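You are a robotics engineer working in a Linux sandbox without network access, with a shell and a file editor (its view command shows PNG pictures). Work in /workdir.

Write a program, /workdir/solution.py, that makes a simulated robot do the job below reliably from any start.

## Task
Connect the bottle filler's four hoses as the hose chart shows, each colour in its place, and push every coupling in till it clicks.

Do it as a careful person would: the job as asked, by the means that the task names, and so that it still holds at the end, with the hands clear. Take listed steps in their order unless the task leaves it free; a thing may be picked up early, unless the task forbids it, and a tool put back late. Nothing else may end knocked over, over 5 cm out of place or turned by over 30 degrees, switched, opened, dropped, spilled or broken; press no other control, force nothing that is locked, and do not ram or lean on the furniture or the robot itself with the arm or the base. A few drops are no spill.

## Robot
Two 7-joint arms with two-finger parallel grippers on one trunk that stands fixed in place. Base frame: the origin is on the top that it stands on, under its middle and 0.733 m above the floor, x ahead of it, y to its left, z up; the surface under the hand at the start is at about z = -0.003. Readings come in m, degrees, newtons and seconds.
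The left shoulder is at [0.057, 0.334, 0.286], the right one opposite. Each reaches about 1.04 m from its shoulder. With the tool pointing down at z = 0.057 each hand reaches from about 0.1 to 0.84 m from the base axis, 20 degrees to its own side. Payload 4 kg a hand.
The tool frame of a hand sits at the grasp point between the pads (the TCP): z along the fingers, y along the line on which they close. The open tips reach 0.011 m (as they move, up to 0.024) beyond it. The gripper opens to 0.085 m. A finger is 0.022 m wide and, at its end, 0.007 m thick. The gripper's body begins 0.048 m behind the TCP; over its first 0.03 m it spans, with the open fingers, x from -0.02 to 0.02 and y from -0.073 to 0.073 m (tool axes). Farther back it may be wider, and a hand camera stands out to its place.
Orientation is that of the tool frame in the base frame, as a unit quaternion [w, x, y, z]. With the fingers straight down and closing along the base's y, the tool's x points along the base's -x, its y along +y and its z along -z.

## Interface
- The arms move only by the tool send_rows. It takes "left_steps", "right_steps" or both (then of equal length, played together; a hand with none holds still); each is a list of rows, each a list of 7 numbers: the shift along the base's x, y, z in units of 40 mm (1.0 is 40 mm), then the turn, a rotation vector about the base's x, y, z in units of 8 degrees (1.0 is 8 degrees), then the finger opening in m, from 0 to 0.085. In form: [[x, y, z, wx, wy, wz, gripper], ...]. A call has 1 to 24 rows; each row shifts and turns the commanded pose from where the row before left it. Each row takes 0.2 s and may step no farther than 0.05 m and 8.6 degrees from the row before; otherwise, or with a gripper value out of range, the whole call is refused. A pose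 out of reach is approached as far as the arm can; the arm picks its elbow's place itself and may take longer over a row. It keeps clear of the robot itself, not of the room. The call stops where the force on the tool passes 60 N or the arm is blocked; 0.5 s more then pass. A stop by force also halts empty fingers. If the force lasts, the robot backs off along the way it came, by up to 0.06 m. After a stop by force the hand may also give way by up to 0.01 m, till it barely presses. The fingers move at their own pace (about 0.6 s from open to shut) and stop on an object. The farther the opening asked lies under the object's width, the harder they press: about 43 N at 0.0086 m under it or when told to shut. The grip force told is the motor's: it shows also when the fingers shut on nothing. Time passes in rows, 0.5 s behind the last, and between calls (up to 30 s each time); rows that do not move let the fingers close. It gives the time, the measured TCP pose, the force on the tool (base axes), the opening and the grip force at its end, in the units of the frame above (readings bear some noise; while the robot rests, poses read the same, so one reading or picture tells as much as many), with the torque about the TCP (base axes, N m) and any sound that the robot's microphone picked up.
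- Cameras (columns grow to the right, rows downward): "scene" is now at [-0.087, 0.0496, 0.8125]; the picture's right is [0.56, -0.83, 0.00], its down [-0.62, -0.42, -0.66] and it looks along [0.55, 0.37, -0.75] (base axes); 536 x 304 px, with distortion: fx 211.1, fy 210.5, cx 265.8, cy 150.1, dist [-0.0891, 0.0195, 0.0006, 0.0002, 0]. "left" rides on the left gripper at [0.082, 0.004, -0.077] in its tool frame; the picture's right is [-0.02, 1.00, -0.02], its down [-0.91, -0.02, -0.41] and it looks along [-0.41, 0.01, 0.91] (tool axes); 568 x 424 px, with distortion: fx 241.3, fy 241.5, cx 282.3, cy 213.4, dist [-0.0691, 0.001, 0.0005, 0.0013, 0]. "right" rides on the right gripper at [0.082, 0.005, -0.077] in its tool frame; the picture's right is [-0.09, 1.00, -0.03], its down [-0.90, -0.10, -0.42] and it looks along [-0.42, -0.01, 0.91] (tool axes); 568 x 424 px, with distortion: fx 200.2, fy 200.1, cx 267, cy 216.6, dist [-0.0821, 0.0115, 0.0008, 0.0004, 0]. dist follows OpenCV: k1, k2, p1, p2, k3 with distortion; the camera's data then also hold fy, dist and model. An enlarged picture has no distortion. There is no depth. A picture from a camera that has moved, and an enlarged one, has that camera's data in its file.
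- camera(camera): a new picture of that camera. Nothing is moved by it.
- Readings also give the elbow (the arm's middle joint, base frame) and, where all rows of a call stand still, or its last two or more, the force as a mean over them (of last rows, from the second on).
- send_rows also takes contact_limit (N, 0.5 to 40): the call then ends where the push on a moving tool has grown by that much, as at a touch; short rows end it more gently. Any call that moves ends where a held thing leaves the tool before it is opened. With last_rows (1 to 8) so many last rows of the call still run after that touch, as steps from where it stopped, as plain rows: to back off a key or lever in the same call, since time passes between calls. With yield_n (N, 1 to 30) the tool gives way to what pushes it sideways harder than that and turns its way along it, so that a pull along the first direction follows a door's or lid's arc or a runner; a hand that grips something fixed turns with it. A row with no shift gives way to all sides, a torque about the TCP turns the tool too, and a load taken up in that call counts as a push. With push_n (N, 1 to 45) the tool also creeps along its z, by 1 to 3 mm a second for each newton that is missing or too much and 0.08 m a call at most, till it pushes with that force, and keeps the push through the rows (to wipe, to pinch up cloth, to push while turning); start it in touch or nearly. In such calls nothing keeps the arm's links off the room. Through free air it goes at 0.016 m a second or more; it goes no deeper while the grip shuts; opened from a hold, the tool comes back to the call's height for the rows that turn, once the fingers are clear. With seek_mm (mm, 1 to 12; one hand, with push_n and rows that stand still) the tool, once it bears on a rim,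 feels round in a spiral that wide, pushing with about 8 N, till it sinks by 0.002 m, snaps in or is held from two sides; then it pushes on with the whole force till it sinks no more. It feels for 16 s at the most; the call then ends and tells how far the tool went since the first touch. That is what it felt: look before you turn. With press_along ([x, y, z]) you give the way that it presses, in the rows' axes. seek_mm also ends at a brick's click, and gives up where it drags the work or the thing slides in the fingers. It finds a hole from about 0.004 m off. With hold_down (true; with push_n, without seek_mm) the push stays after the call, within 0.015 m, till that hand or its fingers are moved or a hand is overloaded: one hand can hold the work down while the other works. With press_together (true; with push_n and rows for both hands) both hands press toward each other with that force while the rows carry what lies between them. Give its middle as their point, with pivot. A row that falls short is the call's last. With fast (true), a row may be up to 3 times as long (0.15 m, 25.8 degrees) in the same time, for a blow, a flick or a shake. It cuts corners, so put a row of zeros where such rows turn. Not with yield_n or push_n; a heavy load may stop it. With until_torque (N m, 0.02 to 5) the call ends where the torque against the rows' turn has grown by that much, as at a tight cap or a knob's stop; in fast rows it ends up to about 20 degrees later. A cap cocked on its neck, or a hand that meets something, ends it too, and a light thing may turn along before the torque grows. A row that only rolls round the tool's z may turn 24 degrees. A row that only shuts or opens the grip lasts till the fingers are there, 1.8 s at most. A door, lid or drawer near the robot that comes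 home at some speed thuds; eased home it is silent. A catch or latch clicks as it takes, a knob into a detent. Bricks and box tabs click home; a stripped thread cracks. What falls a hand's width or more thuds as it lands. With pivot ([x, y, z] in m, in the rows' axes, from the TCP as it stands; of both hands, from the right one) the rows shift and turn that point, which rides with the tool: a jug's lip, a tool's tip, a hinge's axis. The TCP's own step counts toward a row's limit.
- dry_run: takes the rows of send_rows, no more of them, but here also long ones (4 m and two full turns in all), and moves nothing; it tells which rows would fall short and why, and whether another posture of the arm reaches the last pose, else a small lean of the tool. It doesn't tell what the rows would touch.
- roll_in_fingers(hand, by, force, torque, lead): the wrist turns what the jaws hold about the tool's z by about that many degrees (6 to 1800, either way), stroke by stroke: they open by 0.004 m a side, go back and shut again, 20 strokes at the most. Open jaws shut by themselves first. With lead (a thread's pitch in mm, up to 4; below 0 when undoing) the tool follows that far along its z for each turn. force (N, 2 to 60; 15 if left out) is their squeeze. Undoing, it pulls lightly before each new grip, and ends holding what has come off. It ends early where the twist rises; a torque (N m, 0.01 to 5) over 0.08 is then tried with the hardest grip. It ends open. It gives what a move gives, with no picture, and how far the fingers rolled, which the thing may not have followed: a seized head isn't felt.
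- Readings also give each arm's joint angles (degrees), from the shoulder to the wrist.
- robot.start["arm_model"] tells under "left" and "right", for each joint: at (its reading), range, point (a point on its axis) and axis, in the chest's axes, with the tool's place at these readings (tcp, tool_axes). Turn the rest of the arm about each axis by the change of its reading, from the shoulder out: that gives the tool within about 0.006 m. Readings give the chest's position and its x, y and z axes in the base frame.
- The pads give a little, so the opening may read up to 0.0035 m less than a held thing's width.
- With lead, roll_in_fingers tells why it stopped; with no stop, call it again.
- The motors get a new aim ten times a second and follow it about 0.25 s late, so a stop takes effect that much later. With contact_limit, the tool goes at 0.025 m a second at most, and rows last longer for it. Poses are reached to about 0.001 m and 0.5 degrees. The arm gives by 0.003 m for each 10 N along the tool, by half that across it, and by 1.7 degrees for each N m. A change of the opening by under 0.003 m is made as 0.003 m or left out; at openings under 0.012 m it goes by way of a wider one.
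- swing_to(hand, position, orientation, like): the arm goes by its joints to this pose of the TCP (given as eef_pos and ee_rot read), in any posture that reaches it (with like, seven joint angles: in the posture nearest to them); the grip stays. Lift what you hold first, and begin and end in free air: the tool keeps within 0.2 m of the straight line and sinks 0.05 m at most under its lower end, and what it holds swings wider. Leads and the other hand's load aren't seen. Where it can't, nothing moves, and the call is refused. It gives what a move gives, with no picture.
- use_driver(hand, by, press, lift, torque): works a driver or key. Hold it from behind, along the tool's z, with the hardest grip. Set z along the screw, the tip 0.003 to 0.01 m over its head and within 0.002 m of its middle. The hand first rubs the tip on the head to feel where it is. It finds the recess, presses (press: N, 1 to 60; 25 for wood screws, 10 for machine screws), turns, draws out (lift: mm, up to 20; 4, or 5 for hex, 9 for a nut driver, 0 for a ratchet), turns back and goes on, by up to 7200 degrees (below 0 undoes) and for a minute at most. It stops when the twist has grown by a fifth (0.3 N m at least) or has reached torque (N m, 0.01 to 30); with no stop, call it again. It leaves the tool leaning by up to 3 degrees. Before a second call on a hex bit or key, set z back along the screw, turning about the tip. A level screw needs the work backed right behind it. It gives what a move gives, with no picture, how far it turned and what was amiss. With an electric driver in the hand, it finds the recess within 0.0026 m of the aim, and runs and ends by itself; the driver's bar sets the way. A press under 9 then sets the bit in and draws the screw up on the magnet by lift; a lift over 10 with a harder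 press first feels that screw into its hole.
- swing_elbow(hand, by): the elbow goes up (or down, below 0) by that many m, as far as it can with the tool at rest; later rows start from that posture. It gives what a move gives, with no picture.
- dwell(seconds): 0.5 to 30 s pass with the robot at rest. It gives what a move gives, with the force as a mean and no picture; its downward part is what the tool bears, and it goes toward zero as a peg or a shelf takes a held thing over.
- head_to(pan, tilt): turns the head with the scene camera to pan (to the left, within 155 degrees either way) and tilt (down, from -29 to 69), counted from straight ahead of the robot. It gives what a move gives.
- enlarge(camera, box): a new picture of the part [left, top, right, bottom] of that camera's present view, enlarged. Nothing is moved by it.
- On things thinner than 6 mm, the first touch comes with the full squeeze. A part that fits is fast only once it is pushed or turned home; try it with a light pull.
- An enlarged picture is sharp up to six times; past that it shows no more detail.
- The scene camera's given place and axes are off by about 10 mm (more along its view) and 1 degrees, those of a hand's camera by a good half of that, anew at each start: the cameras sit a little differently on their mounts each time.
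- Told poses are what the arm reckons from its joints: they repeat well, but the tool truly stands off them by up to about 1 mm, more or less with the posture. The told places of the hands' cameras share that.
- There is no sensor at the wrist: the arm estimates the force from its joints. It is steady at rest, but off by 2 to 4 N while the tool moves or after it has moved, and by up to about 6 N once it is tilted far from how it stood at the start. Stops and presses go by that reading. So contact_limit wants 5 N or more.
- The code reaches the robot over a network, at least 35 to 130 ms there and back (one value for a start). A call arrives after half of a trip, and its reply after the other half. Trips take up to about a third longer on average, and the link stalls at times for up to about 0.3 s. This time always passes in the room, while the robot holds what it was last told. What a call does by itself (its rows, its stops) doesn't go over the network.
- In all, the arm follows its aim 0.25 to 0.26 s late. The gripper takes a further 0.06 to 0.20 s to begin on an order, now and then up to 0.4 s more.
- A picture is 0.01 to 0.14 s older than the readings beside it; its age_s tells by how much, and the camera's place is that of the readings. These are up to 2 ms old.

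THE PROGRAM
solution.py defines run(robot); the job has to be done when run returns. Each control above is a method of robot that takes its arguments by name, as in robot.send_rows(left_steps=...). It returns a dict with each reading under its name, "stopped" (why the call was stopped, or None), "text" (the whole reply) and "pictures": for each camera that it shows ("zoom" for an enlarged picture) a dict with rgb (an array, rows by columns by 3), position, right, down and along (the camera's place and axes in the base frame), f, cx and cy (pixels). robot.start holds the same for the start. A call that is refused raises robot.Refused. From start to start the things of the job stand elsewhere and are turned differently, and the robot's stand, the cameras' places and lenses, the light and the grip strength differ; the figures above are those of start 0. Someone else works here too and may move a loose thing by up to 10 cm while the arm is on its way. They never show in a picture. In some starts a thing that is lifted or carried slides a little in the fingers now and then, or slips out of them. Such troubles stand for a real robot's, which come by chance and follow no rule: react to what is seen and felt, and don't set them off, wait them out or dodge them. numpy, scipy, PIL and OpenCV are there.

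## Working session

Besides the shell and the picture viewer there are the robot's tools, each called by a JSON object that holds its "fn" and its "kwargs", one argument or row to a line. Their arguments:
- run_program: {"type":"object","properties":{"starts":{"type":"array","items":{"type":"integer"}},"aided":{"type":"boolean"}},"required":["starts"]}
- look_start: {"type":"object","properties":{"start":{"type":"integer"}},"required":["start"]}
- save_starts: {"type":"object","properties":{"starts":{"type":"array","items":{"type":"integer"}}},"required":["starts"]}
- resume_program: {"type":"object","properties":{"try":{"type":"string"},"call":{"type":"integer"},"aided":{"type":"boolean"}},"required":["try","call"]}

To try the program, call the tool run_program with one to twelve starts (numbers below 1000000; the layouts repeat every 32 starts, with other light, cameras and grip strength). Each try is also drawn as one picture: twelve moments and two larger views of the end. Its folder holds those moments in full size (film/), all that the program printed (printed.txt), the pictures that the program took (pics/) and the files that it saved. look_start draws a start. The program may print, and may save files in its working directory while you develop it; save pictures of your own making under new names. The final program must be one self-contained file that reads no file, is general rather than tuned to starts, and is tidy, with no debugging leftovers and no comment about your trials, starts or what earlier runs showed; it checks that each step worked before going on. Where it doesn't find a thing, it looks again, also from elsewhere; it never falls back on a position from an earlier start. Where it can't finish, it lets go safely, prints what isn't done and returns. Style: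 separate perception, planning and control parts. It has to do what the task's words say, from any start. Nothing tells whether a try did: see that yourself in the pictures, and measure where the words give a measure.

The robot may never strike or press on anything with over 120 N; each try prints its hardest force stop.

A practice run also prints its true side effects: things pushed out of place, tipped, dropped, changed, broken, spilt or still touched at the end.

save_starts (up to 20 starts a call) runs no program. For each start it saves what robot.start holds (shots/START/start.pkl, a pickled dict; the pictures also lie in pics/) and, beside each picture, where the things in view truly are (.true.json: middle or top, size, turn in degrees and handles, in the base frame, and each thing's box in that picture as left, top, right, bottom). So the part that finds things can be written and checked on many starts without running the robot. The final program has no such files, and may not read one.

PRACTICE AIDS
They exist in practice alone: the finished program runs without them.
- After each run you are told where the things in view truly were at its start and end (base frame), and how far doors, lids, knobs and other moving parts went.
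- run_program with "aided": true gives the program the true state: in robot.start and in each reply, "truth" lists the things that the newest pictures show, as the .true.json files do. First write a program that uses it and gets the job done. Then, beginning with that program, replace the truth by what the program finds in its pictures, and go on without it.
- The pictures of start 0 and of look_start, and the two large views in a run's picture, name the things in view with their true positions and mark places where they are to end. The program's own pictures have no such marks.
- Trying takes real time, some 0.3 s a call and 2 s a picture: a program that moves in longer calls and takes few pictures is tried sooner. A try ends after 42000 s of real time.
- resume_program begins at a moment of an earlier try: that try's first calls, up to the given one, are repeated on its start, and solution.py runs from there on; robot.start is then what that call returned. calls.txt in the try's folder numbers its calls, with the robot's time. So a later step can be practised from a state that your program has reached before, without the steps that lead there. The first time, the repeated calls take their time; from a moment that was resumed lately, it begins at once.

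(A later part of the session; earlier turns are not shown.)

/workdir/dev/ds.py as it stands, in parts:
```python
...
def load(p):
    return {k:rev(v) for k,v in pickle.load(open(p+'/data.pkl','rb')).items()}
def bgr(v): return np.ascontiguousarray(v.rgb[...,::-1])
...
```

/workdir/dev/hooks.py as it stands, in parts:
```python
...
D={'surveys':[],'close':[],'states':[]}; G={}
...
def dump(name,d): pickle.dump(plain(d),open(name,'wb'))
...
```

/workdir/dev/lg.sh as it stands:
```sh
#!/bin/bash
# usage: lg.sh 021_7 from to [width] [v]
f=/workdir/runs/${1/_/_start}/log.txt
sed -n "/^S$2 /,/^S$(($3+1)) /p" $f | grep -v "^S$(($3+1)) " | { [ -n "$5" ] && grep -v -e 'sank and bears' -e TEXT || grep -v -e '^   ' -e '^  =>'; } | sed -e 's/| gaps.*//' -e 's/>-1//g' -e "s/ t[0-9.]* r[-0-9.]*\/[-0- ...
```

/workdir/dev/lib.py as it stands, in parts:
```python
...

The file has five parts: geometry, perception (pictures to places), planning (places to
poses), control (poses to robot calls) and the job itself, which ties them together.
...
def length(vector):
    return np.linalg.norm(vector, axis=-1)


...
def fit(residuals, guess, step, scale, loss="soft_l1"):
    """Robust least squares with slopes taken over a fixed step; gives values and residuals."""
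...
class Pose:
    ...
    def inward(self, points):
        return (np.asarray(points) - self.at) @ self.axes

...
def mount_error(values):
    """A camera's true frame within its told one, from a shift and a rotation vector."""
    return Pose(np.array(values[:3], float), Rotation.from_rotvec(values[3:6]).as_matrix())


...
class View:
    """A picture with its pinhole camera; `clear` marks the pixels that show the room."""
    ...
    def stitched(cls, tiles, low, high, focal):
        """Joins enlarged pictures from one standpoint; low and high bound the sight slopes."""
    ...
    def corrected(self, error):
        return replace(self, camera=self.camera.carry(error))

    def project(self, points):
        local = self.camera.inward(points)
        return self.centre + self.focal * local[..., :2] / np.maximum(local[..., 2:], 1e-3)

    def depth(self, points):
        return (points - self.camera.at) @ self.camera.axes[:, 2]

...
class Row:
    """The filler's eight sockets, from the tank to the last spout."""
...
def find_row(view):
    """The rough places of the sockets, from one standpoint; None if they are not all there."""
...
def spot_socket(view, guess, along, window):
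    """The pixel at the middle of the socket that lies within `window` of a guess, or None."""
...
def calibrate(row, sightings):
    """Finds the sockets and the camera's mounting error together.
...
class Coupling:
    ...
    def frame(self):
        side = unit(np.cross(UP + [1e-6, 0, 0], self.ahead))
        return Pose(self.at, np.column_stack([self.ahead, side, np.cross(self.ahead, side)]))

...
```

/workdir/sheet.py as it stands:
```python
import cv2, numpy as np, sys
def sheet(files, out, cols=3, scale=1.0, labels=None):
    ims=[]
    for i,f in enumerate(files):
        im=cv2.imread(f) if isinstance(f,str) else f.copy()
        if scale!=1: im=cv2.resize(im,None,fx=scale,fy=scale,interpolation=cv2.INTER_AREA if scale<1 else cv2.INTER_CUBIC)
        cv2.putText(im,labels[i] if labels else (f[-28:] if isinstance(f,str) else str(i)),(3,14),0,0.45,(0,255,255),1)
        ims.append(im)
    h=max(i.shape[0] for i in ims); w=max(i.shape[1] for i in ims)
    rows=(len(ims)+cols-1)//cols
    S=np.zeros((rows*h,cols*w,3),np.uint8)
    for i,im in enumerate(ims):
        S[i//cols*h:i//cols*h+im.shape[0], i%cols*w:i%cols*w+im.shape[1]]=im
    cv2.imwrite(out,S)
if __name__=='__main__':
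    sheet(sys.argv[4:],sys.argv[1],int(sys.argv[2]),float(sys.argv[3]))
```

```bash
cd /workdir && head -3 runs/022_start30/log.txt; dev/lg.sh 022_30 0 8 200 v | head -70
```

```text
right rrbbyggy scale 0.911 [ 0.3376  0.0863 -0.0102] yaw 2.6
S0 t97 r(4,-29,1)h180p2 r(39,-26,1)h7p0 b(39,-22,1)h-15p-8 b(4,-19,1)h-179p-4 y(16,-9,2)h-174p3 y(50,-12,1)h-19p16 g(40,-3,1)h7p-0 g(8,-13,1)h-149p0 | gaps 
  plan shift green(8,-13,1)>-1 c6.4 g0.0 t25 r0/0[ -5 -21] | drag green(40,-3,1)>-1 c7.5 g1.9 t8 r21/21[ 44 -25] | drag green(40,-3,1)>-1 c7.7 g1.9 t8 r21/21[ 47 -21] T9.0 
S0 t97 r(4,-29)h180 r(39,-26)h7 b(39,-22)h-15p-8 b(4,-19)h-179 y(16,-9,2)h-174 y(50,-12)h-19p16 g(40,-3)h7 g(8,-13)h-149 
  plan shift green(8,-13) c6.4 g0.0[ -5 -21] | drag green(40,-3) c7.5 g1.9[ 44 -25] | drag green(40,-3) c7.7 g1.9[ 47 -21] T9.0 
   close 0 m0.74 d [-0.3 -5.3 -0. ] dp -0 dh -0 true-found [7.4 4.4 3.6]
   touch short 2.6
   shut 15.3 of 15.5 [ 0. -1.  3.]
   touch short 1.8
  => ok [] []
S1 t152 r(4,-29)h180 r(39,-26)h6 b(39,-22)h-15p-11 b(4,-19)h-179 y(51,-12)h-14 y(16,-12)h-164 g(-5,-22)h-152 g(26,-6)h19 
  plan shift blue(4,-19) c5.4 g0.0[ -1 -26] | shift yellow(51,-12) c5.6 g0.1[ 52 -26] | drag yellow(51,-12) c6.0 g0.6[ 44 -23] T6.4 
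   close 1 m0.76 d [ 1.7 -2.6 -0. ] dp -0 dh -0 true-found [4.6 6.1 3.5]
   STOP stopped in row 6 (right hand): the force on the tool changed by as much as was asked [  50 -188   30] [ 2.3 -0.3  0.7]
   touch short 3.6
  => FAIL [] []
S2 t198 r(4,-29)h-179 r(39,-26)h5 b(4,-19)h180 b(39,-22)h-10 y(51,-12)h-6 y(16,-12)h-165 g(-5,-22)h-152 g(26,-6)h24 
  plan drag green(26,-6) c5.9 g0.4[ 47 -10] | drag green(26,-6) c5.9 g0.4[ 39 -22] | shift green(26,-6) c5.9 g0.1[ 44 -22] T6.5 
   STOP stopped in row 7 (right hand): the force on the tool changed by as much as was asked [199 -87  31] [ 0.3 -2.4  1.8]
   touch short 4.5
  => FAIL [] []
S3 t242 r(4,-29)h180 r(39,-26)h6 b(39,-22)h-13p-9 b(4,-19)h180 y(51,-12)h-14 y(16,-12)h-167p-5 g(-5,-22)h-152 g(26,-6)h22 
  plan shift yellow(51,-12) c5.9 g0.1[ 52 -26] | drag yellow(51,-12) c6.2 g0.4[ 47 -24] | plug green(26,-6)>6 c6.6 g0.1 T6.2 
   close 2 m1.00 d [-4.5 -2.6 -0.1] dp -0 dh -1 true-found [ 0.5 -0.   3.8]
   touch short 3.3
  => FAIL [] []
S4 t289 r(4,-29)h-180 r(39,-26)h5 b(4,-19)h-180 b(39,-22)h-10 y(51,-12)h-5 y(16,-12)h-169 g(-5,-22)h-152 g(26,-6)h23 
  plan drag blue(4,-19) c6.2 g0.4[  4 -26] | plug green(26,-6)>6 c6.4 g0.1 | plug red(4,-29)>0 c6.6 g0.0 T6.0 
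   touch short 3.0
   shut 4.8 of 15.5 [ 1. -1.  5.]
  => ok [] []
S5 t341 r(4,-29)h-179 r(39,-26)h5 b(-2,-25)h178 b(33,-22)h14 y(51,-12)h-6 y(16,-12)h-167 g(-5,-22)h-152 g(26,-6)h25 
  plan plug green(26,-6)>6 c2.2 g0.1 | plug yellow(51,-12)>7 c3.3 g0.1 | plug red(4,-29)>0 c5.7 g0.0 T3.5 
   close 3 m1.00 d [-3.2 -0.1 -0.1] dp -0 dh -2 true-found [-2.8 -1.8  4.8]
   STOP stopped in row 6 (right hand): the force on the tool changed by as much as was asked [241 -68  30] [-0.3 -1.3  2.1]
   touch short 4.0
  => FAIL [] []
S6 t384 r(4,-29)h180 r(39,-26)h6 b(33,-22)h13 b(-2,-25)h-180 y(51,-12)h-13 y(16,-12)h-167 g(-5,-22)h-151 g(26,-6)h23 
  plan plug yellow(51,-12)>7 c3.6 g0.1 | plug green(26,-6)>6 c4.2 g0.1 | plug red(4,-29)>0 c6.2 g0.0 T3.9 
   close 4 m1.00 d [-4.  -2.4 -0.1] dp -0 dh -0 true-found [ 0.3 -0.2  3.7]
   touch short 3.6
  => FAIL [] []
S7 t429 r(4,-29)h-180 r(39,-26)h5 b(-2,-25)h178 b(33,-22)h14 y(16,-12)h-168 y(51,-12)h-6 g(-5,-22)h-153 g(26,-6)h22 
  plan drag yellow(51,-12) c5.7 g0.4[ 43 -20] | plug yellow(51,-12)>7 c5.7 g0.1 | drag yellow(51,-12) c5.8 g0.4[ 47 -24] T5.9 
   touch short 3.7
  => FAIL [] []
S8 t474 r(4,-29)h180 r(39,-26)h6 b(33,-22)h13 b(-2,-25)h179 y(16,-12)h-167 y(51,-12)h-11p-18 g(-5,-22)h-151 g(26,-6)h22 
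  plan plug green(26,-6)>6 c7.9 g0.1 | drag yellow(16,-13) c8.0 g0.4[ 22 -21] | drag yellow(16,-13) c8.0 g0.4[ 10 -17] T7.6 
   close 5 m1.00 d [-4.4  1.7 -0.1] dp -0 dh 0 true-found [-0.7 -1.7  3.4]
   STOP stopped in row 7 (right hand): the force on the tool changed by as much as was asked [241 -68  30] [ 0.7 -1.1  2.9]
   touch short 3.9
  => FAIL [] []
```

```bash
cd /workdir && cat src/c_1sockets.py && cat dev/ds.py
```

```text
# ======================================================================================
# Perception: the row of sockets
# ======================================================================================

SOCKET_NAMES = ("tank OUT", "pump IN", "pump OUT", "splitter IN", "splitter A", "splitter B",
                "spout B", "spout A")
SOCKET_SPACING = np.array([0.0, 0.104, 0.166, 0.241, 0.295, 0.349, 0.428, 0.501])
SOCKET_HEIGHT = 0.054
HOLE_RADIUS, RING_RADIUS = 0.005, 0.012
# Each housing's sockets, half width and height.
HOUSINGS = (([0], 0.058, 0.175), ([1, 2], 0.062, 0.112), ([3, 4, 5], 0.086, 0.112),
            ([6, 7], 0.068, 0.112))
PUMP, SPLITTER = 1, 2


@dataclass
class Row:
    """The filler's eight sockets, from the tank to the last spout."""
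    sockets: np.ndarray

    def __post_init__(self):
        middle = self.sockets.mean(0)
        along = np.linalg.svd((self.sockets - middle) * [1, 1, 0])[2][0]
        self.along = along * np.sign(along @ (self.sockets[-1] - self.sockets[0]))
        self.inward = np.cross(UP, self.along)
        places = (self.sockets - middle) @ self.along
        # The spans within the pump, the splitter and the spouts tell the size of all parts.
        spans = np.array([0, -1, 1, -1, 0, 1, -1, 1])
        self.scale = float(np.clip(spans @ places / (spans @ SOCKET_SPACING), 0.85, 1.15))
        self.height = SOCKET_HEIGHT * self.scale
        origin = middle + self.along * places[0] - self.height * UP
        # On the bench under the tank's socket: x along the row, y into the sockets.
        self.frame = Pose(origin, np.column_stack([self.along, self.inward, UP]))

    def housings(self):
        """Boxes (low corner, high corner) round the tank, pump, splitter and spouts, in the row's frame."""
        places = self.frame.inward(self.sockets)
        boxes = []
        for numbers, half_width, top in HOUSINGS:
            middle = places[numbers].mean(0) * [1, 1, 0]
            boxes.append(middle + self.scale * np.array([[-half_width, 0, 0], [half_width, 0.11, top]]))
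        return np.array(boxes)


def grey_of(view, blur):
    return cv2.GaussianBlur(view.rgb.astype(np.float32).mean(2), (0, 0), blur)


def face_circle(along, radius, count):
    angles = np.linspace(0, 2 * np.pi, count, endpoint=False)[:, None]
    return radius * (np.cos(angles) * along + np.sin(angles) * UP)


def ring_response(view, centres, along):
    """How much each place looks like a dark hole in an evenly light ring."""
    grey = grey_of(view, 0.7)
    hole = np.array([view.sample(grey, centres + offset)
                     for offset in face_circle(along, 0.5 * HOLE_RADIUS, 4)])
    ring = np.array([view.sample(grey, centres + offset)
                     for offset in face_circle(along, 0.48 * (HOLE_RADIUS + RING_RADIUS), 10)])
    contrast = ring.mean(0) - hole.mean(0) - 2 * ring.std(0) - hole.std(0)
    return np.where(view.shows(centres), contrast / (ring.mean(0) + 5), -1.0)


def find_row(view):
    """The rough places of the sockets, from one standpoint; None if they are not all there."""
    x, y = np.meshgrid(np.arange(0.1, 1.1, 0.0015), np.arange(0.1, 0.7, 0.0018))
    grid = np.stack([x, y + view.camera.at[1], np.full_like(x, SOCKET_HEIGHT - 0.004)], -1)
    response = ring_response(view, grid, direction(0))
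    is_peak = (response == ndimage.maximum_filter(response, 9)) & (response > 0.02)
    order = np.argsort(-response[is_peak])[:60]
    peaks = grid[is_peak][order]
    weights = np.minimum(response[is_peak][order] / 0.12, 1.0)

    best_score, best = 5.0, None
    for (i, j), (first, last) in itertools.product(((0, 7), (1, 6)), itertools.permutations(peaks, 2)):
        stride = (last - first) / (SOCKET_SPACING[j] - SOCKET_SPACING[i])
        if not 0.85 < length(stride) < 1.15 or abs(heading_of(stride)) > 25:
            continue
        guess = first + np.outer(SOCKET_SPACING - SOCKET_SPACING[i], stride)
        offsets = peaks - guess[:, None]
        misfit = (offsets @ stride / 0.014) ** 2 + (offsets @ np.cross(UP, stride) / 0.005) ** 2
        votes = weights * np.exp(-misfit ** 2)
        if votes.max(1).sum() > best_score:
            best_score = votes.max(1).sum()
            best = np.where(votes.max(1)[:, None] > 0.2, peaks[votes.argmax(1)], guess)
    return None if best is None else Row(best)


def spot_socket(view, guess, along, window):
    """The pixel at the middle of the socket that lies within `window` of a guess, or None."""
    if not view.shows(guess + face_circle(along, RING_RADIUS + 0.002, 8)).all():
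        return None
    steps = np.arange(-window, window, 0.0007)
    places = guess + steps[:, None, None] * along + steps[None, :, None] * UP
    response = ring_response(view, places, along)
    if response.max() < 0.05:
        return None
    rough = places[np.unravel_index(response.argmax(), response.shape)]
    grey = grey_of(view, 0.8)
    circles = np.array([face_circle(along, radius, 32) for radius in np.arange(0.002, 0.0135, 0.0005)])

    def unevenness(shift):
        values = view.sample(grey, rough + (shift[0] * along + shift[1] * UP) / 1000 + circles)
        return ((values - values.mean(1, keepdims=True)) / values.std()).ravel()

    shift, misfit = fit(unevenness, np.zeros(2), 0.05, 0.3)
    if np.std(misfit) > 0.5 or length(shift) > 2.5:
        return None
    return view.project(rough + (shift[0] * along + shift[1] * UP) / 1000)


def calibrate(row, sightings):
    """Finds the sockets and the camera's mounting error together.

    A sighting is (view with its told camera, socket number, pixel). Gives the row, the
    error and the typical miss of a sight line in metres.
    """
    numbers = np.array([number for _, number, _ in sightings])
    origins = np.array([view.camera.at for view, _, _ in sightings])
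    axes = np.array([view.camera.axes for view, _, _ in sightings])
    seen = np.array([(pixel - view.centre) / view.focal for view, _, pixel in sightings])
    units = np.repeat([0.008, 0.012], 3)

    def unpack(values):
        return Row(row.sockets + values[6:].reshape(-1, 3) * 0.05), mount_error(values[:6] * units)

    def misses(values):
        found, error = unpack(values)
        local = error.inward(np.einsum("ni,nij->nj", found.sockets[numbers] - origins, axes))
        return local[:, :2] - seen * local[:, 2:]

    def residuals(values):
        found, _ = unpack(values)
        out_of_line = found.frame.inward(found.sockets)[:, 1:] - [0, found.height]
        return np.concatenate([misses(values).ravel() / 0.0004,
                               (out_of_line / [0.003, 0.001]).ravel(), values])

    values, _ = fit(residuals, np.zeros(6 + row.sockets.size), 1e-4, 2.0)
    return *unpack(values), float(np.median(length(misses(values))))


import sys,pickle,glob
sys.path[:0]=['/workdir','/workdir/dev']
from lib import *
from sheet import sheet
np.set_printoptions(precision=4,suppress=True,linewidth=170)
def rev(x):
    if isinstance(x,dict) and 'ahead' in x: return Coupling(**x)
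    if isinstance(x,dict) and 'pose' in x: return Pose(x['at'],x['axes'])
    if isinstance(x,dict) and 'view' in x: return {k:rev(v) for k,v in x.items()}
    if isinstance(x,dict) and 'rgb' in x: return View(np.ascontiguousarray(cv2.imdecode(x['rgb'],-1)[...,::(-1 if 'jpg' in x else 1)]),cv2.imdecode(x['clear'],-1),Pose(x['at'],x['axes']),x['f'],x['c'])
    if isinstance(x,list): return [rev(y) for y in x]
    return x
def load(p):
    return {k:rev(v) for k,v in pickle.load(open(p+'/data.pkl','rb')).items()}
def bgr(v): return np.ascontiguousarray(v.rgb[...,::-1])
BGR=dict(red=(0,0,255),blue=(255,120,0),yellow=(0,220,255),green=(0,200,0))
def plan_picture(S,row,k=900):
    im=np.full((int(0.72*k),int(0.9*k),3),40,np.uint8)
    P=lambda p:(int((p[0]+0.2)*k),int((0.08-p[1])*k)); Q=lambda p:(int((p[0]+0.2)*k),int((0.66-p[2])*k))
    for lo,hi in row.housings(): cv2.rectangle(im,P(lo),P(hi),(150,150,150))
    for s in row.frame.inward(row.sockets): cv2.circle(im,P(s),3,(255,255,255))
    cv2.line(im,Q([-1,0,0]),Q([1,0,0]),(120,120,120)); cv2.line(im,P([-1,-.31]),P([1,-.31]),(80,80,80))
    for c in COLOURS:
        for p in row.frame.inward(S.points[c]): cv2.circle(im,P(p),1,BGR[c],-1); cv2.circle(im,Q(p),1,BGR[c],-1)
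    for c in S.couplings:
        a,b=row.frame.inward([c.at,c.at+0.035*c.ahead])
        for F in (P,Q): cv2.circle(im,F(a),int(.008*k),BGR[c.colour]); cv2.line(im,F(a),F(b),(255,255,255))
    return im
CHART=('red','red','blue','blue','yellow','green','green','yellow')
def mv(m,row):
    p=row.frame.inward(m.coupling.at)*100
    return f"{m.kind[:2]} {m.coupling.colour[0]}({p[0]:.0f},{p[1]:.0f}){m.socket if m.socket>=0 else ''} c{m.cost:.1f} g{m.grip.cost:.1f}"
```

```bash
cd /workdir/dev && python3 - <<'E'
from ds import *
for r in ['022_start30','015_start190']+sorted(x.split('/')[-1] for x in glob.glob('/workdir/runs/022*')):
    try: D=pickle.load(open('/workdir/runs/'+r+'/data.pkl','rb'))
    except Exception as e: print(r,e); continue
    row=Row(D['sockets']); ce=D['camera_error']
    print(r,'scale %.3f'%row.scale,row.frame.at.round(4),'err',(ce['at']*1000).round(1),Rotation.from_matrix(ce['axes']).as_rotvec(degrees=True).round(2))
    if '30' in r or '190' in r: print((row.frame.inward(row.sockets)*1000).round(1).T)
E
ls /workdir/runs/022_start30 /workdir/runs/022_start30/pics | head -50
```

```text
022_start30 scale 0.911 [ 0.3376  0.0863 -0.0102] err [-2.1 -9.5 -1.7] [-0.69  0.92  0.36]
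[[ -0.  108.3 165.1 248.8 297.7 346.9 436.6 503.2]
 [  0.4   0.3   0.6  -0.4  -1.   -1.6   0.3   1.3]
 [ 48.4  48.7  48.8  48.8  49.5  50.   49.9  49.4]]
/workdir/runs/022_start30:
calls.txt
data.pkl
film
film.png
log.txt
pics
printed.txt
solution.py

/workdir/runs/022_start30/pics:
000_left.json
000_left.png
000_right.json
000_right.png
000_scene.json
000_scene.png
007_zoom.json
007_zoom.png
008_zoom.json
008_zoom.png
009_zoom.json
009_zoom.png
014_zoom.json
014_zoom.png
015_zoom.json
015_zoom.png
020_zoom.json
020_zoom.png
025_zoom.json
025_zoom.png
030_zoom.json
030_zoom.png
035_zoom.json
035_zoom.png
040_zoom.json
040_zoom.png
044_zoom.json
044_zoom.png
049_zoom.json
049_zoom.png
054_zoom.json
054_zoom.png
059_zoom.json
059_zoom.png
060_zoom.json
060_zoom.png
061_zoom.json
061_zoom.png
062_zoom.jsonTraceback (most recent call last):
  File "<stdin>", line 5, in <module>
KeyError: 'camera_error'
```

```bash
cd /workdir/dev && python3 - <<'E'
from ds import *
import re
for r in sorted(x.split('/')[-1] for x in glob.glob('/workdir/runs/02[012]*')):
    D=pickle.load(open('/workdir/runs/'+r+'/data.pkl','rb'))
    row=Row(D['sockets']); ce=D['camera_error']
    L=open('/workdir/runs/'+r+'/log.txt').read()
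    z=[float(m.split()[2]) for m in re.findall(r'true-found \[(.*?)\]',L)]
    p=row.frame.inward(row.sockets)*1000
    print(r.replace('start',''),'sc %.3f'%row.scale,'err',(ce['at']*1000).round(1),Rotation.from_matrix(ce['axes']).as_rotvec(degrees=True).round(1),'dz %.1f'%np.median(z),'zsd %.2f'%p[:,2].std(), 'f',round(D['start']['pictures'][D['side']]['f']) if 'f' in D['start']['pictures'][D['side']] else '')
E
sed -n 1,70p /workdir/runs/022_start30/calls.txt | cut -c1-110
```

```text
020_10 sc 0.909 err [-0.1  0.7 -0.9] [-0.   0.1 -0.2] dz -0.2 zsd 0.18 f 228
020_11 sc 0.962 err [ 3.4 -5.9  3.2] [0.2 0.6 0.7] dz -0.6 zsd 0.31 f 198
020_12 sc 0.993 err [-5.4 -4.2  2.9] [ 0.7  0.1 -0.1] dz 0.2 zsd 0.09 f 199
020_13 sc 0.953 err [ 3.3  2.2 -1.2] [-1.   0.3  0.1] dz -0.5 zsd 0.17 f 198
020_14 sc 0.894 err [-2.3  0.7 -9. ] [-0.3 -0.1  0.2] dz -0.2 zsd 0.05 f 219
020_15 sc 0.983 err [ 1.8 -3.1 -8.8] [ 0.1 -0.  -0.2] dz -0.4 zsd 0.10 f 225
020_8 sc 0.973 err [-3.6 -2.5 -8.8] [ 0.6  0.1 -0.1] dz -0.7 zsd 0.21 f 206
020_9 sc 0.901 err [-0.5  1.2 -0.9] [0.3 0.2 0. ] dz 0.1 zsd 0.30 f 178
021_1 sc 0.962 err [-5.1 -0.2  0.6] [-0.2 -0.4 -0.5] dz -0.6 zsd 0.18 f 218
021_16 sc 0.959 err [ 3.6 -1.9 -2.1] [-0.  -0.3 -0.6] dz -0.2 zsd 0.31 f 214
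021_17 sc 0.935 err [-3.2 -1.5 -2. ] [-0.   0.4 -0.4] dz 0.1 zsd 0.23 f 228
021_18 sc 0.966 err [-5.  -3.9  1.4] [0.3 0.7 0.1] dz 0.0 zsd 0.06 f 200
021_19 sc 0.988 err [ -7.2  -1.4 -10.4] [-0.1  0.7 -0.8] dz -0.3 zsd 0.12 f 254
021_20 sc 0.912 err [ 3.3 -2.1  0.8] [0.2 0.4 0.2] dz -0.6 zsd 0.05 f 198
021_21 sc 0.902 err [-1.7 -4.9 -0.3] [-0.6  0.  -0.1] dz -0.6 zsd 0.09 f 243
021_22 sc 0.894 err [ 0.8 -0.4 -3.7] [-0.4 -0.1  0.1] dz -0.1 zsd 0.10 f 203
021_23 sc 0.900 err [5.  2.1 2.5] [0.  0.2 0. ] dz -0.2 zsd 0.37 f 203
021_29 sc 0.931 err [ -3.1   1.3 -11.3] [ 0.2  0.1 -0.3] dz -0.3 zsd 0.09 f 208
021_6 sc 0.985 err [ 1.5 -3.5 -0.9] [-0.1  0.3 -0.4] dz -0.8 zsd 0.18 f 205
021_7 sc 0.904 err [-9.1 -5.4  8.5] [-0.4  0.  -0.4] dz 0.9 zsd 0.44 f 195
022_16 sc 0.959 err [ 3.8 -1.1 -2.5] [ 0.  -0.3 -0.5] dz -0.4 zsd 0.20 f 214
022_20 sc 0.913 err [ 3.8 -1.9  0.9] [0.2 0.3 0.1] dz -0.5 zsd 0.12 f 198
022_21 sc 0.900 err [-2.  -4.9 -0.7] [-0.7  0.1 -0.1] dz -0.9 zsd 0.35 f 243
022_22 sc 0.893 err [ 0.8 -0.3 -3.7] [-0.4 -0.   0.1] dz -0.5 zsd 0.15 f 203
022_24 sc 0.938 err [-2.6 -5.6 -3.6] [-0.7  0.6 -0.3] dz -0.3 zsd 0.18 f 189
022_25 sc 0.967 err [-9.8  3.4  9. ] [ 0.2  0.2 -0.3] dz -0.1 zsd 0.09 f 205
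022_26 sc 0.995 err [-0.1 -2.8 -6.3] [-0.2  0.3 -0.2] dz 0.6 zsd 0.07 f 193
022_27 sc 0.954 err [ 1.4 -0.6 -5.9] [ 0.  -0.3 -0.1] dz -0.1 zsd 0.23 f 200
022_28 sc 0.890 err [-1.4 -5.3  3. ] [-0.1  0.1  0.8] dz -0.2 zsd 0.12 f 207
022_30 sc 0.911 err [-2.1 -9.5 -1.7] [-0.7  0.9  0.4] dz 3.8 zsd 0.58 f 179
022_31 sc 0.965 err [-0.1 -3.6 -5.1] [-0.2 -0.3  0.5] dz -0.6 zsd 0.16 f 232
022_7 sc 0.904 err [-9.  -4.3  8.2] [-0.3  0.  -0.4] dz 0.9 zsd 0.16 f 195
1 0.0 s dry_run
2 2.2 s send_rows
3 12.8 s swing_to
4 13.8 s send_rows
5 14.8 s dwell
6 14.8 s enlarge
7 14.9 s enlarge
8 14.9 s enlarge
9 17.1 s swing_to
10 18.1 s send_rows
11 19.1 s dwell
12 19.2 s enlarge
13 19.2 s enlarge
14 21.3 s swing_to
15 22.2 s send_rows
16 23.3 s dwell
17 23.3 s enlarge
18 28.5 s swing_to
19 29.4 s send_rows
20 30.5 s dwell
21 30.5 s enlarge
22 33.0 s swing_to
23 34.0 s send_rows
24 35.0 s dwell
25 35.0 s enlarge
26 38.1 s swing_to
27 39.1 s send_rows
28 40.1 s dwell
29 40.1 s enlarge
30 42.4 s swing_to
31 43.3 s send_rows
32 44.4 s dwell
33 44.4 s enlarge
34 46.8 s swing_to
35 47.8 s send_rows
36 48.8 s dwell
37 48.9 s enlarge
38 51.4 s swing_to
39 52.4 s send_rows
40 53.4 s dwell
41 53.4 s enlarge
42 66.9 s swing_to
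43 67.9 s send_rows
44 68.9 s dwell
45 68.9 s enlarge
46 82.5 s swing_to
47 83.5 s send_rows
48 84.5 s dwell
49 84.5 s enlarge
50 84.6 s enlarge
51 84.6 s enlarge
52 84.7 s enlarge
53 84.7 s enlarge
54 84.8 s enlarge
55 87.5 s swing_to
56 88.5 s send_rows
57 89.5 s dwell
58 90.5 s dwell
59 90.6 s enlarge
60 90.6 s enlarge
61 90.7 s enlarge
62 90.7 s enlarge
63 95.0 s swing_to
64 95.9 s send_rows
65 97.0 s dwell
66 97.0 s enlarge
67 97.0 s enlarge
68 97.1 s enlarge
69 97.2 s enlarge
70 113.9 s swing_to
```

```bash
cd /workdir && cat src/b_view.py && cat runs/022_start30/pics/020_zoom.json && sed -n '/^def fit/,/^$/p;/^def mount_error/,/^$/p' src/a_geometry.py && grep -n "def fit" -A22 src/a_geometry.py | tail -20; cat sheet.py
```

```text
# ======================================================================================
# Perception: pictures
# ======================================================================================

def camera_pose(picture):
    axes = np.column_stack([picture["right"], picture["down"], picture["along"]])
    return Pose(np.array(picture["position"], float), Rotation.from_matrix(axes).as_matrix())


def mount_error(values):
    """A camera's true frame within its told one, from a shift and a rotation vector."""
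    return Pose(np.array(values[:3], float), Rotation.from_rotvec(values[3:6]).as_matrix())


def sample_pixels(image, pixels):
    """A one-channel image's values at sub-pixel places."""
    return ndimage.map_coordinates(image, [pixels[..., 1], pixels[..., 0]], output=np.float32,
                                   order=1, mode="nearest")


@dataclass
class View:
    """A picture with its pinhole camera; `clear` marks the pixels that show the room."""
    rgb: np.ndarray
    clear: np.ndarray
    camera: Pose
    focal: float
    centre: np.ndarray

    @classmethod
    def stitched(cls, tiles, low, high, focal):
        """Joins enlarged pictures from one standpoint; low and high bound the sight slopes."""
        size = tuple(int(extent) for extent in np.ceil((high - low) * focal))
        rgb, clear = np.zeros((*size[::-1], 3), np.uint8), np.zeros(size[::-1], np.uint8)
        for tile in tiles:
            zoom = focal / tile["f"]
            shift = -low * focal - zoom * np.array([tile["cx"], tile["cy"]])
            warp = np.column_stack([np.eye(2) * zoom, shift])
            colours = np.asarray(tile["rgb"], np.uint8)
            inside = cv2.warpAffine(np.full(colours.shape[:2], 255, np.uint8), warp, size) == 255
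            rgb[inside], clear[inside] = cv2.warpAffine(colours, warp, size)[inside], 1
        return cls(rgb, clear, camera_pose(tiles[0]), focal, -low * focal)

    def corrected(self, error):
        return replace(self, camera=self.camera.carry(error))

    def project(self, points):
        local = self.camera.inward(points)
        return self.centre + self.focal * local[..., :2] / np.maximum(local[..., 2:], 1e-3)

    def depth(self, points):
        return (points - self.camera.at) @ self.camera.axes[:, 2]

    def rays(self, pixels):
        flat = (np.asarray(pixels, float) - self.centre) / self.focal
        return unit(np.concatenate([flat, np.ones_like(flat[..., :1])], -1) @ self.camera.axes.T)

    def sample(self, image, points):
        return sample_pixels(image, self.project(points))

    def shows(self, points):
        pixels = np.rint(self.project(points)).astype(int)
        within = np.clip(pixels, 0, np.array(self.clear.shape[::-1]) - 1)
        return (pixels == within).all(-1) & (self.clear[within[..., 1], within[..., 0]] > 0)

    def silhouette(self, solids):
        """The pixels covered by convex solids, each given by its corners."""
        covered = np.zeros_like(self.clear)
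        for corners in solids:
            cv2.fillConvexPoly(covered, cv2.convexHull(self.project(corners).astype(np.int32)), 1)
        return covered > 0


{"position": [0.5373, -0.1096, 0.2422], "right": [-0.8007, -0.5986, 0.0225], "down": [-0.3516, 0.5001, 0.7914], "along": [-0.485, 0.6257, -0.6108], "f": 545.1, "cx": 377.6, "cy": 257.1, "age_s": 0.036}def fit(residuals, guess, step, scale, loss="soft_l1"):
    """Robust least squares with slopes taken over a fixed step; gives values and residuals."""
    def slopes(values):
        return np.column_stack([(residuals(values + nudge) - residuals(values - nudge)) / (2 * step)
                                for nudge in np.eye(len(values)) * step])

88-        return np.column_stack([(residuals(values + nudge) - residuals(values - nudge)) / (2 * step)
89-                                for nudge in np.eye(len(values)) * step])
90-
91-    result = least_squares(residuals, guess, slopes, loss=loss, f_scale=scale, max_nfev=40,
92-                           ftol=1e-5, xtol=1e-5)
93-    return result.x, result.fun
94-
95-
96-@dataclass
97-class Pose:
98-    """A frame: its origin and its axes (as columns) in the parent frame."""
99-    at: np.ndarray
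100-    axes: np.ndarray
101-
102-    def outward(self, points):
103-        return np.asarray(points) @ self.axes.T + self.at
104-
105-    def inward(self, points):
106-        return (np.asarray(points) - self.at) @ self.axes
107-
import cv2, numpy as np, sys
def sheet(files, out, cols=3, scale=1.0, labels=None):
    ims=[]
    for i,f in enumerate(files):
        im=cv2.imread(f) if isinstance(f,str) else f.copy()
        if scale!=1: im=cv2.resize(im,None,fx=scale,fy=scale,interpolation=cv2.INTER_AREA if scale<1 else cv2.INTER_CUBIC)
        cv2.putText(im,labels[i] if labels else (f[-28:] if isinstance(f,str) else str(i)),(3,14),0,0.45,(0,255,255),1)
        ims.append(im)
    h=max(i.shape[0] for i in ims); w=max(i.shape[1] for i in ims)
    rows=(len(ims)+cols-1)//cols
    S=np.zeros((rows*h,cols*w,3),np.uint8)
    for i,im in enumerate(ims):
        S[i//cols*h:i//cols*h+im.shape[0], i%cols*w:i%cols*w+im.shape[1]]=im
    cv2.imwrite(out,S)
if __name__=='__main__':
    sheet(sys.argv[4:],sys.argv[1],int(sys.argv[2]),float(sys.argv[3]))
```

```bash
cd /workdir/dev && cat > calib.py <<'E'
from ds import *
import json,re,os
def looks(run):
    """groups of consecutive zoom pictures"""
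    fs=sorted(glob.glob(f'/workdir/runs/{run}/pics/*_zoom.json'),key=lambda f:int(os.path.basename(f).split('_')[0]))[:40]
    G=[];last=-9
    for f in fs:
        n=int(os.path.basename(f).split('_')[0]); j=json.load(open(f)); j['rgb']=cv2.imread(f[:-4]+'png')[...,::-1].copy()
        if n!=last+1: G.append([])
        G[-1].append(j); last=n
    V=[]
    for g in G[:12]:
        low=np.min([[-t['cx']/t['f'],-t['cy']/t['f']] for t in g],0); high=np.max([[(t['rgb'].shape[1]-t['cx'])/t['f'],(t['rgb'].shape[0]-t['cy'])/t['f']] for t in g],0)
        V.append(View.stitched(g,low,high,520.))
    return V
if __name__=='__main__':
    run=sys.argv[1]; V=looks(run); row=find_row(V[0]); err=mount_error(np.zeros(6)); S=[]; ims=[]
    print(row.sockets.T)
    for k,v in enumerate(V[1:9]):
        for n,s in enumerate(row.sockets):
            p=spot_socket(v.corrected(err),s,row.along,0.022)
            if p is not None: S.append((v,n,p))
        row,err,miss=calibrate(row,S)
        print(k,[n for w,n,_ in S if w is v],'miss %.2f'%(miss*1000),(err.at*1000).round(1),row.frame.at,row.scale)
    for v in V[1:9]:
        im=bgr(v)
        print([(n,*((v.corrected(err).project(row.sockets[n])-p)*v.depth(row.sockets[n])/v.focal*1000).round(1).tolist()) for w,n,p in S if w is v])
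        for w,n,p in S:
            if w is v: cv2.circle(im,tuple(np.rint(p).astype(int)),2,(0,0,255),-1)
        ims.append(im[:, :700] if im.shape[1]<700 else cv2.resize(im,None,fx=700/im.shape[1],fy=700/im.shape[1]))
    sheet(ims,'/workdir/tmp/a.png',2,0.8)
E
python3 calib.py 022_start30
```

```text
[[0.3535 0.4555 0.511  0.592  0.64   0.688  0.7765 0.8425]
 [0.0768 0.084  0.0876 0.0912 0.093  0.0966 0.1038 0.1074]
 [0.05   0.05   0.05   0.05   0.05   0.05   0.05   0.05  ]]
0 [0, 1, 2, 3, 4, 5, 6, 7] miss 0.01 [-0.1 -0.2 -0.1] [0.3566 0.0793 0.0025] 0.882618817947496
1 [0, 1, 2] miss 0.02 [ 0.2 -2.6 -7.5] [ 0.3444  0.0818 -0.0018] 0.9058398391489928
2 [0, 1, 2, 3] miss 0.13 [ -1.7 -11.5  -1. ] [ 0.3395  0.0846 -0.0137] 0.9116055103642581
3 [0, 1, 2, 3, 4] miss 0.14 [-2.5 -7.5 -2.5] [ 0.3382  0.0873 -0.0104] 0.9150786454326558
4 [3, 4, 5, 6, 7] miss 0.32 [-4.2 -4.8 -1.3] [ 0.3385  0.0877 -0.0103] 0.9121852049694607
5 [4, 5, 6, 7] miss 0.65 [-2.1 -9.4 -0.8] [ 0.3377  0.0865 -0.0109] 0.9111032858778695
6 [2, 3, 4, 5, 6] miss 0.55 [-1.7 -9.8 -1.2] [ 0.3375  0.0868 -0.01  ] 0.9099176715150995
7 [1, 2, 3, 4, 5] miss 0.74 [-2.1 -9.5 -1.7] [ 0.3376  0.0863 -0.0102] 0.9110961613836471
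[(0, -0.0, 0.2), (1, 0.3, 0.1), (2, 0.4, 0.2), (3, 0.8, 0.2), (4, 1.1, 0.2), (5, 0.8, -0.1), (6, 0.2, 0.1), (7, 0.2, 0.1)]
[(0, 0.1, 0.5), (1, -0.2, 0.6), (2, -0.5, 0.8)]
[(0, 0.2, -0.1), (1, 0.1, -0.2), (2, 0.0, -0.1), (3, -0.1, -0.1)]
[(0, -0.4, -0.1), (1, -0.5, -0.5), (2, -0.4, -0.6), (3, -0.3, -0.9), (4, -1.1, -0.8)]
[(3, -0.2, 1.7), (4, 0.3, 1.2), (5, 0.1, 0.9), (6, -0.1, 0.9), (7, 0.1, 0.6)]
[(4, -0.6, -0.5), (5, -0.0, -0.7), (6, -0.1, -0.7), (7, 0.1, -0.9)]
[(2, 0.2, -0.7), (3, 0.7, -0.5), (4, 1.1, -0.3), (5, 1.0, -0.4), (6, 0.4, -0.2)]
[(1, -0.3, 0.1), (2, -0.5, 0.2), (3, -0.7, 0.4), (4, -0.6, 0.5), (5, -1.1, -0.0)]
```

View /workdir/tmp/a.png

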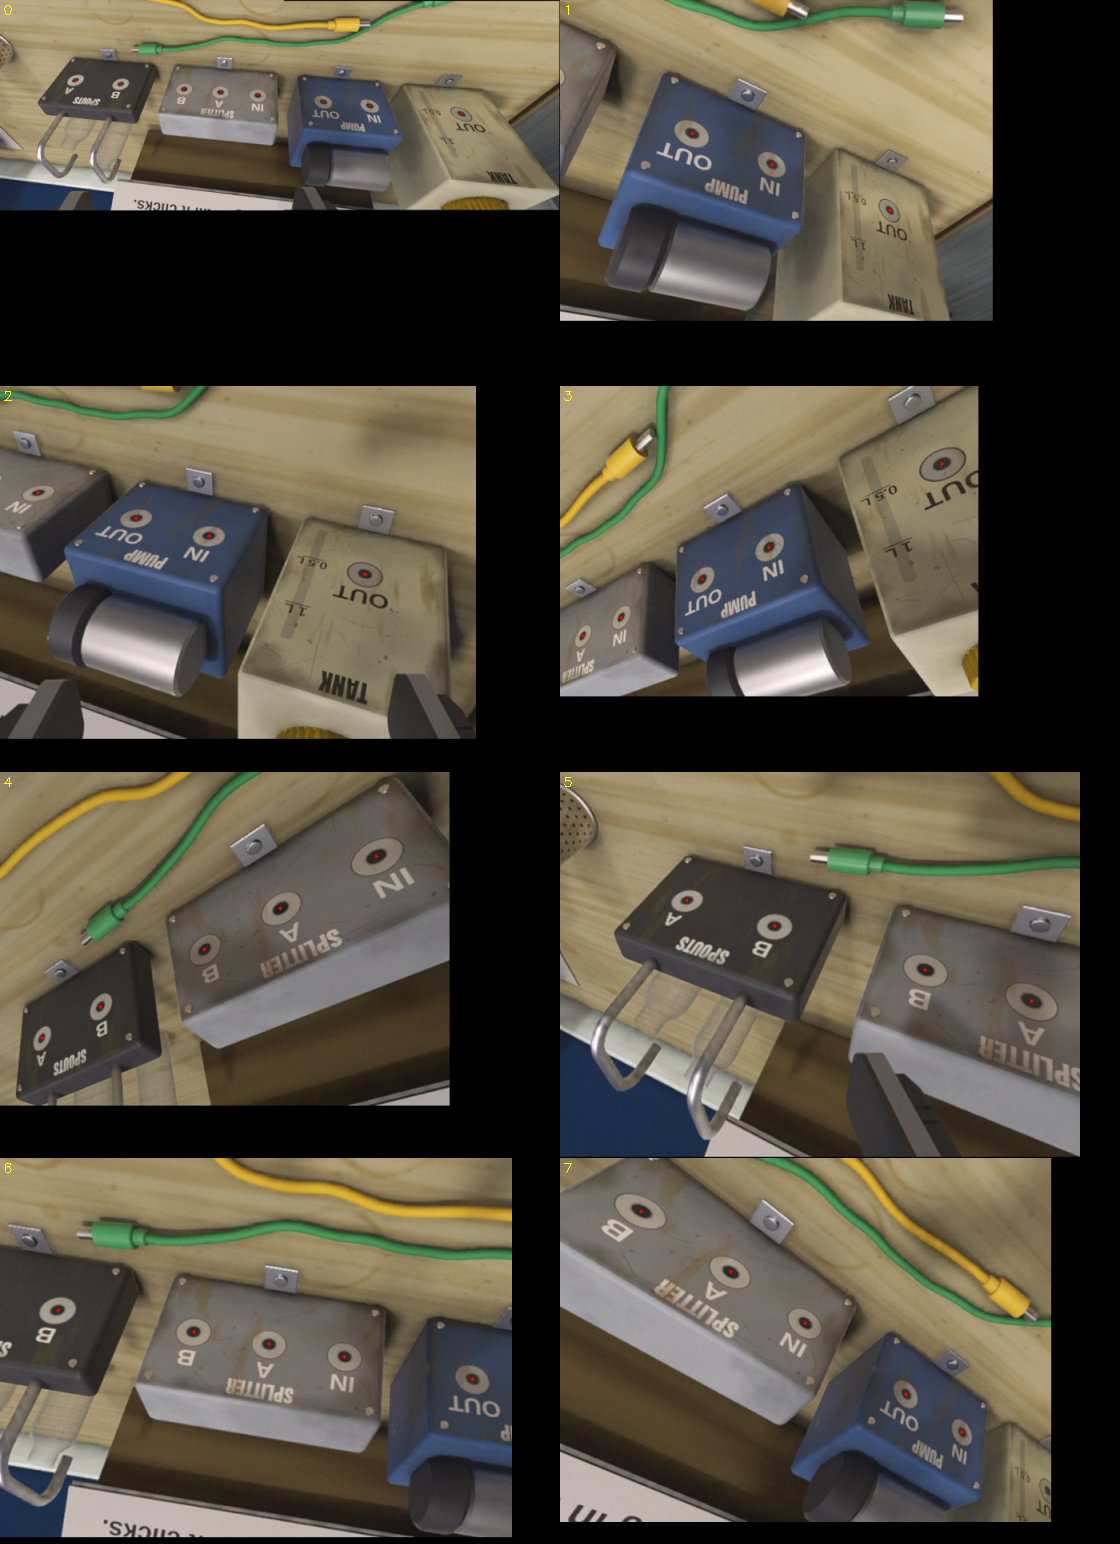

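```bash
cd /workdir/dev && cat > calib2.py <<'E'
from calib import *
import os
def sightings(run):
    c=f'/workdir/tmp/sight_{run}.pkl'
    D=pickle.load(open('/workdir/runs/'+run+'/data.pkl','rb')); row=Row(D['sockets']); err=rev(D['camera_error'])
    if os.path.exists(c): return row,err,pickle.load(open(c,'rb'))
    S=[]
    for v in looks(run)[1:9]:
        P=[(n,spot_socket(v.corrected(err),s,row.along,0.008)) for n,s in enumerate(row.sockets)]
        v=replace(v,rgb=None,clear=None)
        S+=[(v,n,p) for n,p in P if p is not None]
    pickle.dump(S,open(c,'wb'))
    return row,err,S
if __name__=='__main__':
    row,err,S=sightings('022_start30')
    V=list({id(v):v for v,_,_ in S}.values())
    for k,v in enumerate(V):
        r,e,m=calibrate(row,[s for s in S if s[0] is not v])
        print(k,'miss %.2f'%(m*1000),(e.at*1000).round(1),r.frame.at,'%.3f'%r.scale)
    for run in sorted(x.split('/')[-1] for x in glob.glob('/workdir/runs/02[012]*')):
        row,err,S=sightings(run); print(run[2:].replace('start',''),'%.2f'%(calibrate(row,S)[2]*1000),end='; ')
E
python3 calib2.py
```

```text
0 miss 0.67 [ 1.8 -8.  -1.5] [ 0.3378  0.087  -0.0095] 0.910
1 miss 0.80 [-2.1 -9.3 -1.8] [ 0.3375  0.0864 -0.0099] 0.911
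2 miss 0.78 [-2.2 -9.2 -1.8] [ 0.3374  0.0862 -0.01  ] 0.911
3 miss 0.49 [-1.1 -9.7 -1.3] [ 0.3366  0.0847 -0.0111] 0.912
4 miss 0.46 [ -2.8 -11.2  -1.6] [ 0.3384  0.086  -0.0107] 0.911
5 miss 0.55 [-2.1 -5.7 -3.4] [ 0.3372  0.0872 -0.0086] 0.913
6 miss 0.60 [-2.4 -9.2 -1.3] [ 0.3377  0.086  -0.0111] 0.912
7 miss 0.55 [-1.7 -9.7 -1.2] [ 0.3375  0.0868 -0.01  ] 0.910
0_10 0.20; 0_11 0.26; 0_12 0.08; 0_13 0.13; 0_14 0.09; 0_15 0.09; 0_8 0.17; 0_9 0.16; 1_1 0.16; 1_16 0.14; 1_17 0.17; 1_18 0.18; 1_19 0.18; 1_20 0.12; 1_21 0.16; 1_22 0.24; 1_23 0.21; 1_29 0.15; 1_6 0.16; 1_7 0.23; 2_16 0.16; 2_20 0.11; 2_21 0.16; 2_22 0.26; 2_24 0.18; 2_25 0.15; 2_26 0.07; 2_27 0.18; 2_28 0.15; 2_30 0.74; 2_31 0.12; 2_7 0.24; 
```

```bash
cd /workdir/dev && cat > calib3.py <<'E'
from calib2 import *
def cal(row,S,use):
    numbers = np.array([n for _, n, _ in S]); origins = np.array([v.camera.at for v, _, _ in S]); axes = np.array([v.camera.axes for v, _, _ in S])
    seen = np.array([(p - v.centre) / v.focal for v, _, p in S]); units = np.repeat([0.008, 0.012], 3)
    lu=np.array([0.02,0.02,0.02,0.02,0.01])*use
    def unpack(x): return Row(row.sockets + x[11:].reshape(-1, 3) * 0.05), mount_error(x[:6] * units)
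    def misses(x):
        f, e = unpack(x); l=x[6:11]*lu
        local = e.inward(np.einsum("ni,nij->nj", f.sockets[numbers] - origins, axes))
        s=seen*(1+l[0]+l[1]*(seen**2).sum(1,keepdims=True))*[1,1+l[4]]+l[2:4]
        return local[:, :2] - s * local[:, 2:]
    def res(x):
        f,_=unpack(x); o = f.frame.inward(f.sockets)[:, 1:] - [0, f.height]
        return np.concatenate([misses(x).ravel() / 0.0004,(o / [0.003, 0.001]).ravel(), x])
    x,_=fit(res,np.zeros(35),1e-4,2.0)
    return *unpack(x),float(np.median(length(misses(x)))),x[6:11]*lu
if __name__=='__main__':
  for run in ['022_start30','022_start22','020_start11','022_start7']:
    row,err,S=sightings(run)
    for use in ([0,0,0,0,0],[1,0,0,0,0],[0,0,1,1,0],[1,1,0,0,0],[1,1,1,1,1]):
        r,e,m,l=cal(row,S,np.array(use))
        print(run[-2:],'miss %.2f'%(m*1000),(e.at*1000).round(1),((r.frame.at-row.frame.at)*1000).round(1),'%.3f'%r.scale,l.round(3))
E
python3 calib3.py; cat ../runs/022_start30/pics/000_right.json
```

```text
30 miss 0.74 [-2.1 -9.5 -1.7] [-0. -0. -0.] 0.911 [-0.  0.  0.  0. -0.]
30 miss 0.71 [-1.9 -9.4  0.6] [ 0.1 -0.2  0. ] 0.912 [0.009 0.    0.    0.    0.   ]
30 miss 0.62 [-3.9 -9.4 -1.9] [0.3 0.1 0. ] 0.912 [ 0.    -0.     0.009  0.002 -0.   ]
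30 miss 0.73 [-2.1 -9.4  0.3] [ 0.  -0.1 -0. ] 0.911 [ 0.009 -0.003 -0.     0.    -0.   ]
30 miss 0.53 [ -5.  -10.2  -0.4] [0.9 0.1 1.1] 0.912 [ 0.008  0.001  0.012  0.012 -0.014]
22 miss 0.26 [ 0.7 -0.1 -3.8] [0.  0.  0.1] 0.893 [-0.  0.  0.  0. -0.]
22 miss 0.25 [ 0.7 -0.1 -4.1] [-0.   0.1  0.1] 0.893 [-0.001  0.     0.    -0.    -0.   ]
22 miss 0.24 [ 1.   0.  -3.5] [-0.2  0.1  0.2] 0.893 [ 0.     0.    -0.002  0.005 -0.   ]
22 miss 0.26 [ 0.8 -0.1 -3.9] [0.  0.  0.1] 0.893 [-0.001  0.001  0.     0.     0.   ]
22 miss 0.20 [ 1.7  0.5 -3. ] [-0.4  0.1 -0.3] 0.893 [ 0.001 -0.001 -0.004  0.002  0.008]
11 miss 0.26 [ 3.3 -5.8  3.1] [-0.1  0.   0.1] 0.962 [-0.  0.  0. -0. -0.]
11 miss 0.27 [ 3.3 -5.8  2.2] [-0.1  0.1  0.1] 0.962 [-0.004  0.    -0.    -0.    -0.   ]
11 miss 0.26 [ 3.4 -5.8  3.1] [-0.1  0.   0.1] 0.962 [-0. -0. -0. -0.  0.]
11 miss 0.27 [ 3.4 -5.8  2.3] [-0.1  0.1  0.1] 0.962 [-0.004  0.001  0.     0.    -0.   ]
11 miss 0.25 [ 3.6 -5.7  2.1] [-0.1  0.  -0. ] 0.962 [-0.004  0.001 -0.    -0.003  0.001]
t7 miss 0.24 [-9.  -4.4  8.2] [-0.2  0.2  0.1] 0.904 [-0.  0.  0. -0. -0.]
t7 miss 0.24 [-9.1 -4.4  8.7] [-0.1  0.1  0.1] 0.904 [ 0.002 -0.    -0.    -0.    -0.   ]
t7 miss 0.19 [-9.7 -4.4  8.2] [-0.1  0.2 -0. ] 0.905 [-0.     0.     0.003  0.002 -0.   ]
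t7 miss 0.24 [-9.3 -4.5  8.4] [-0.1  0.1  0. ] 0.904 [ 0.002 -0.001  0.     0.     0.   ]
t7 miss 0.15 [-10.5  -5.1   8.3] [0.2 0.3 0.4] 0.905 [ 0.002  0.     0.005  0.006 -0.006]
{"position": [0.3233, -0.2167, 0.4735], "right": [-0.0356, 0.9981, 0.05], "down": [0.9269, 0.0142, 0.3749], "along": [0.3735, 0.0598, -0.9257], "f": 179.4, "cx": 275.7, "cy": 206.0, "fy": 179.9, "dist": [-0.0831, 0.0205, 0.0002, -0.0001, 0], "model": "radial", "age_s": 0.019}
```

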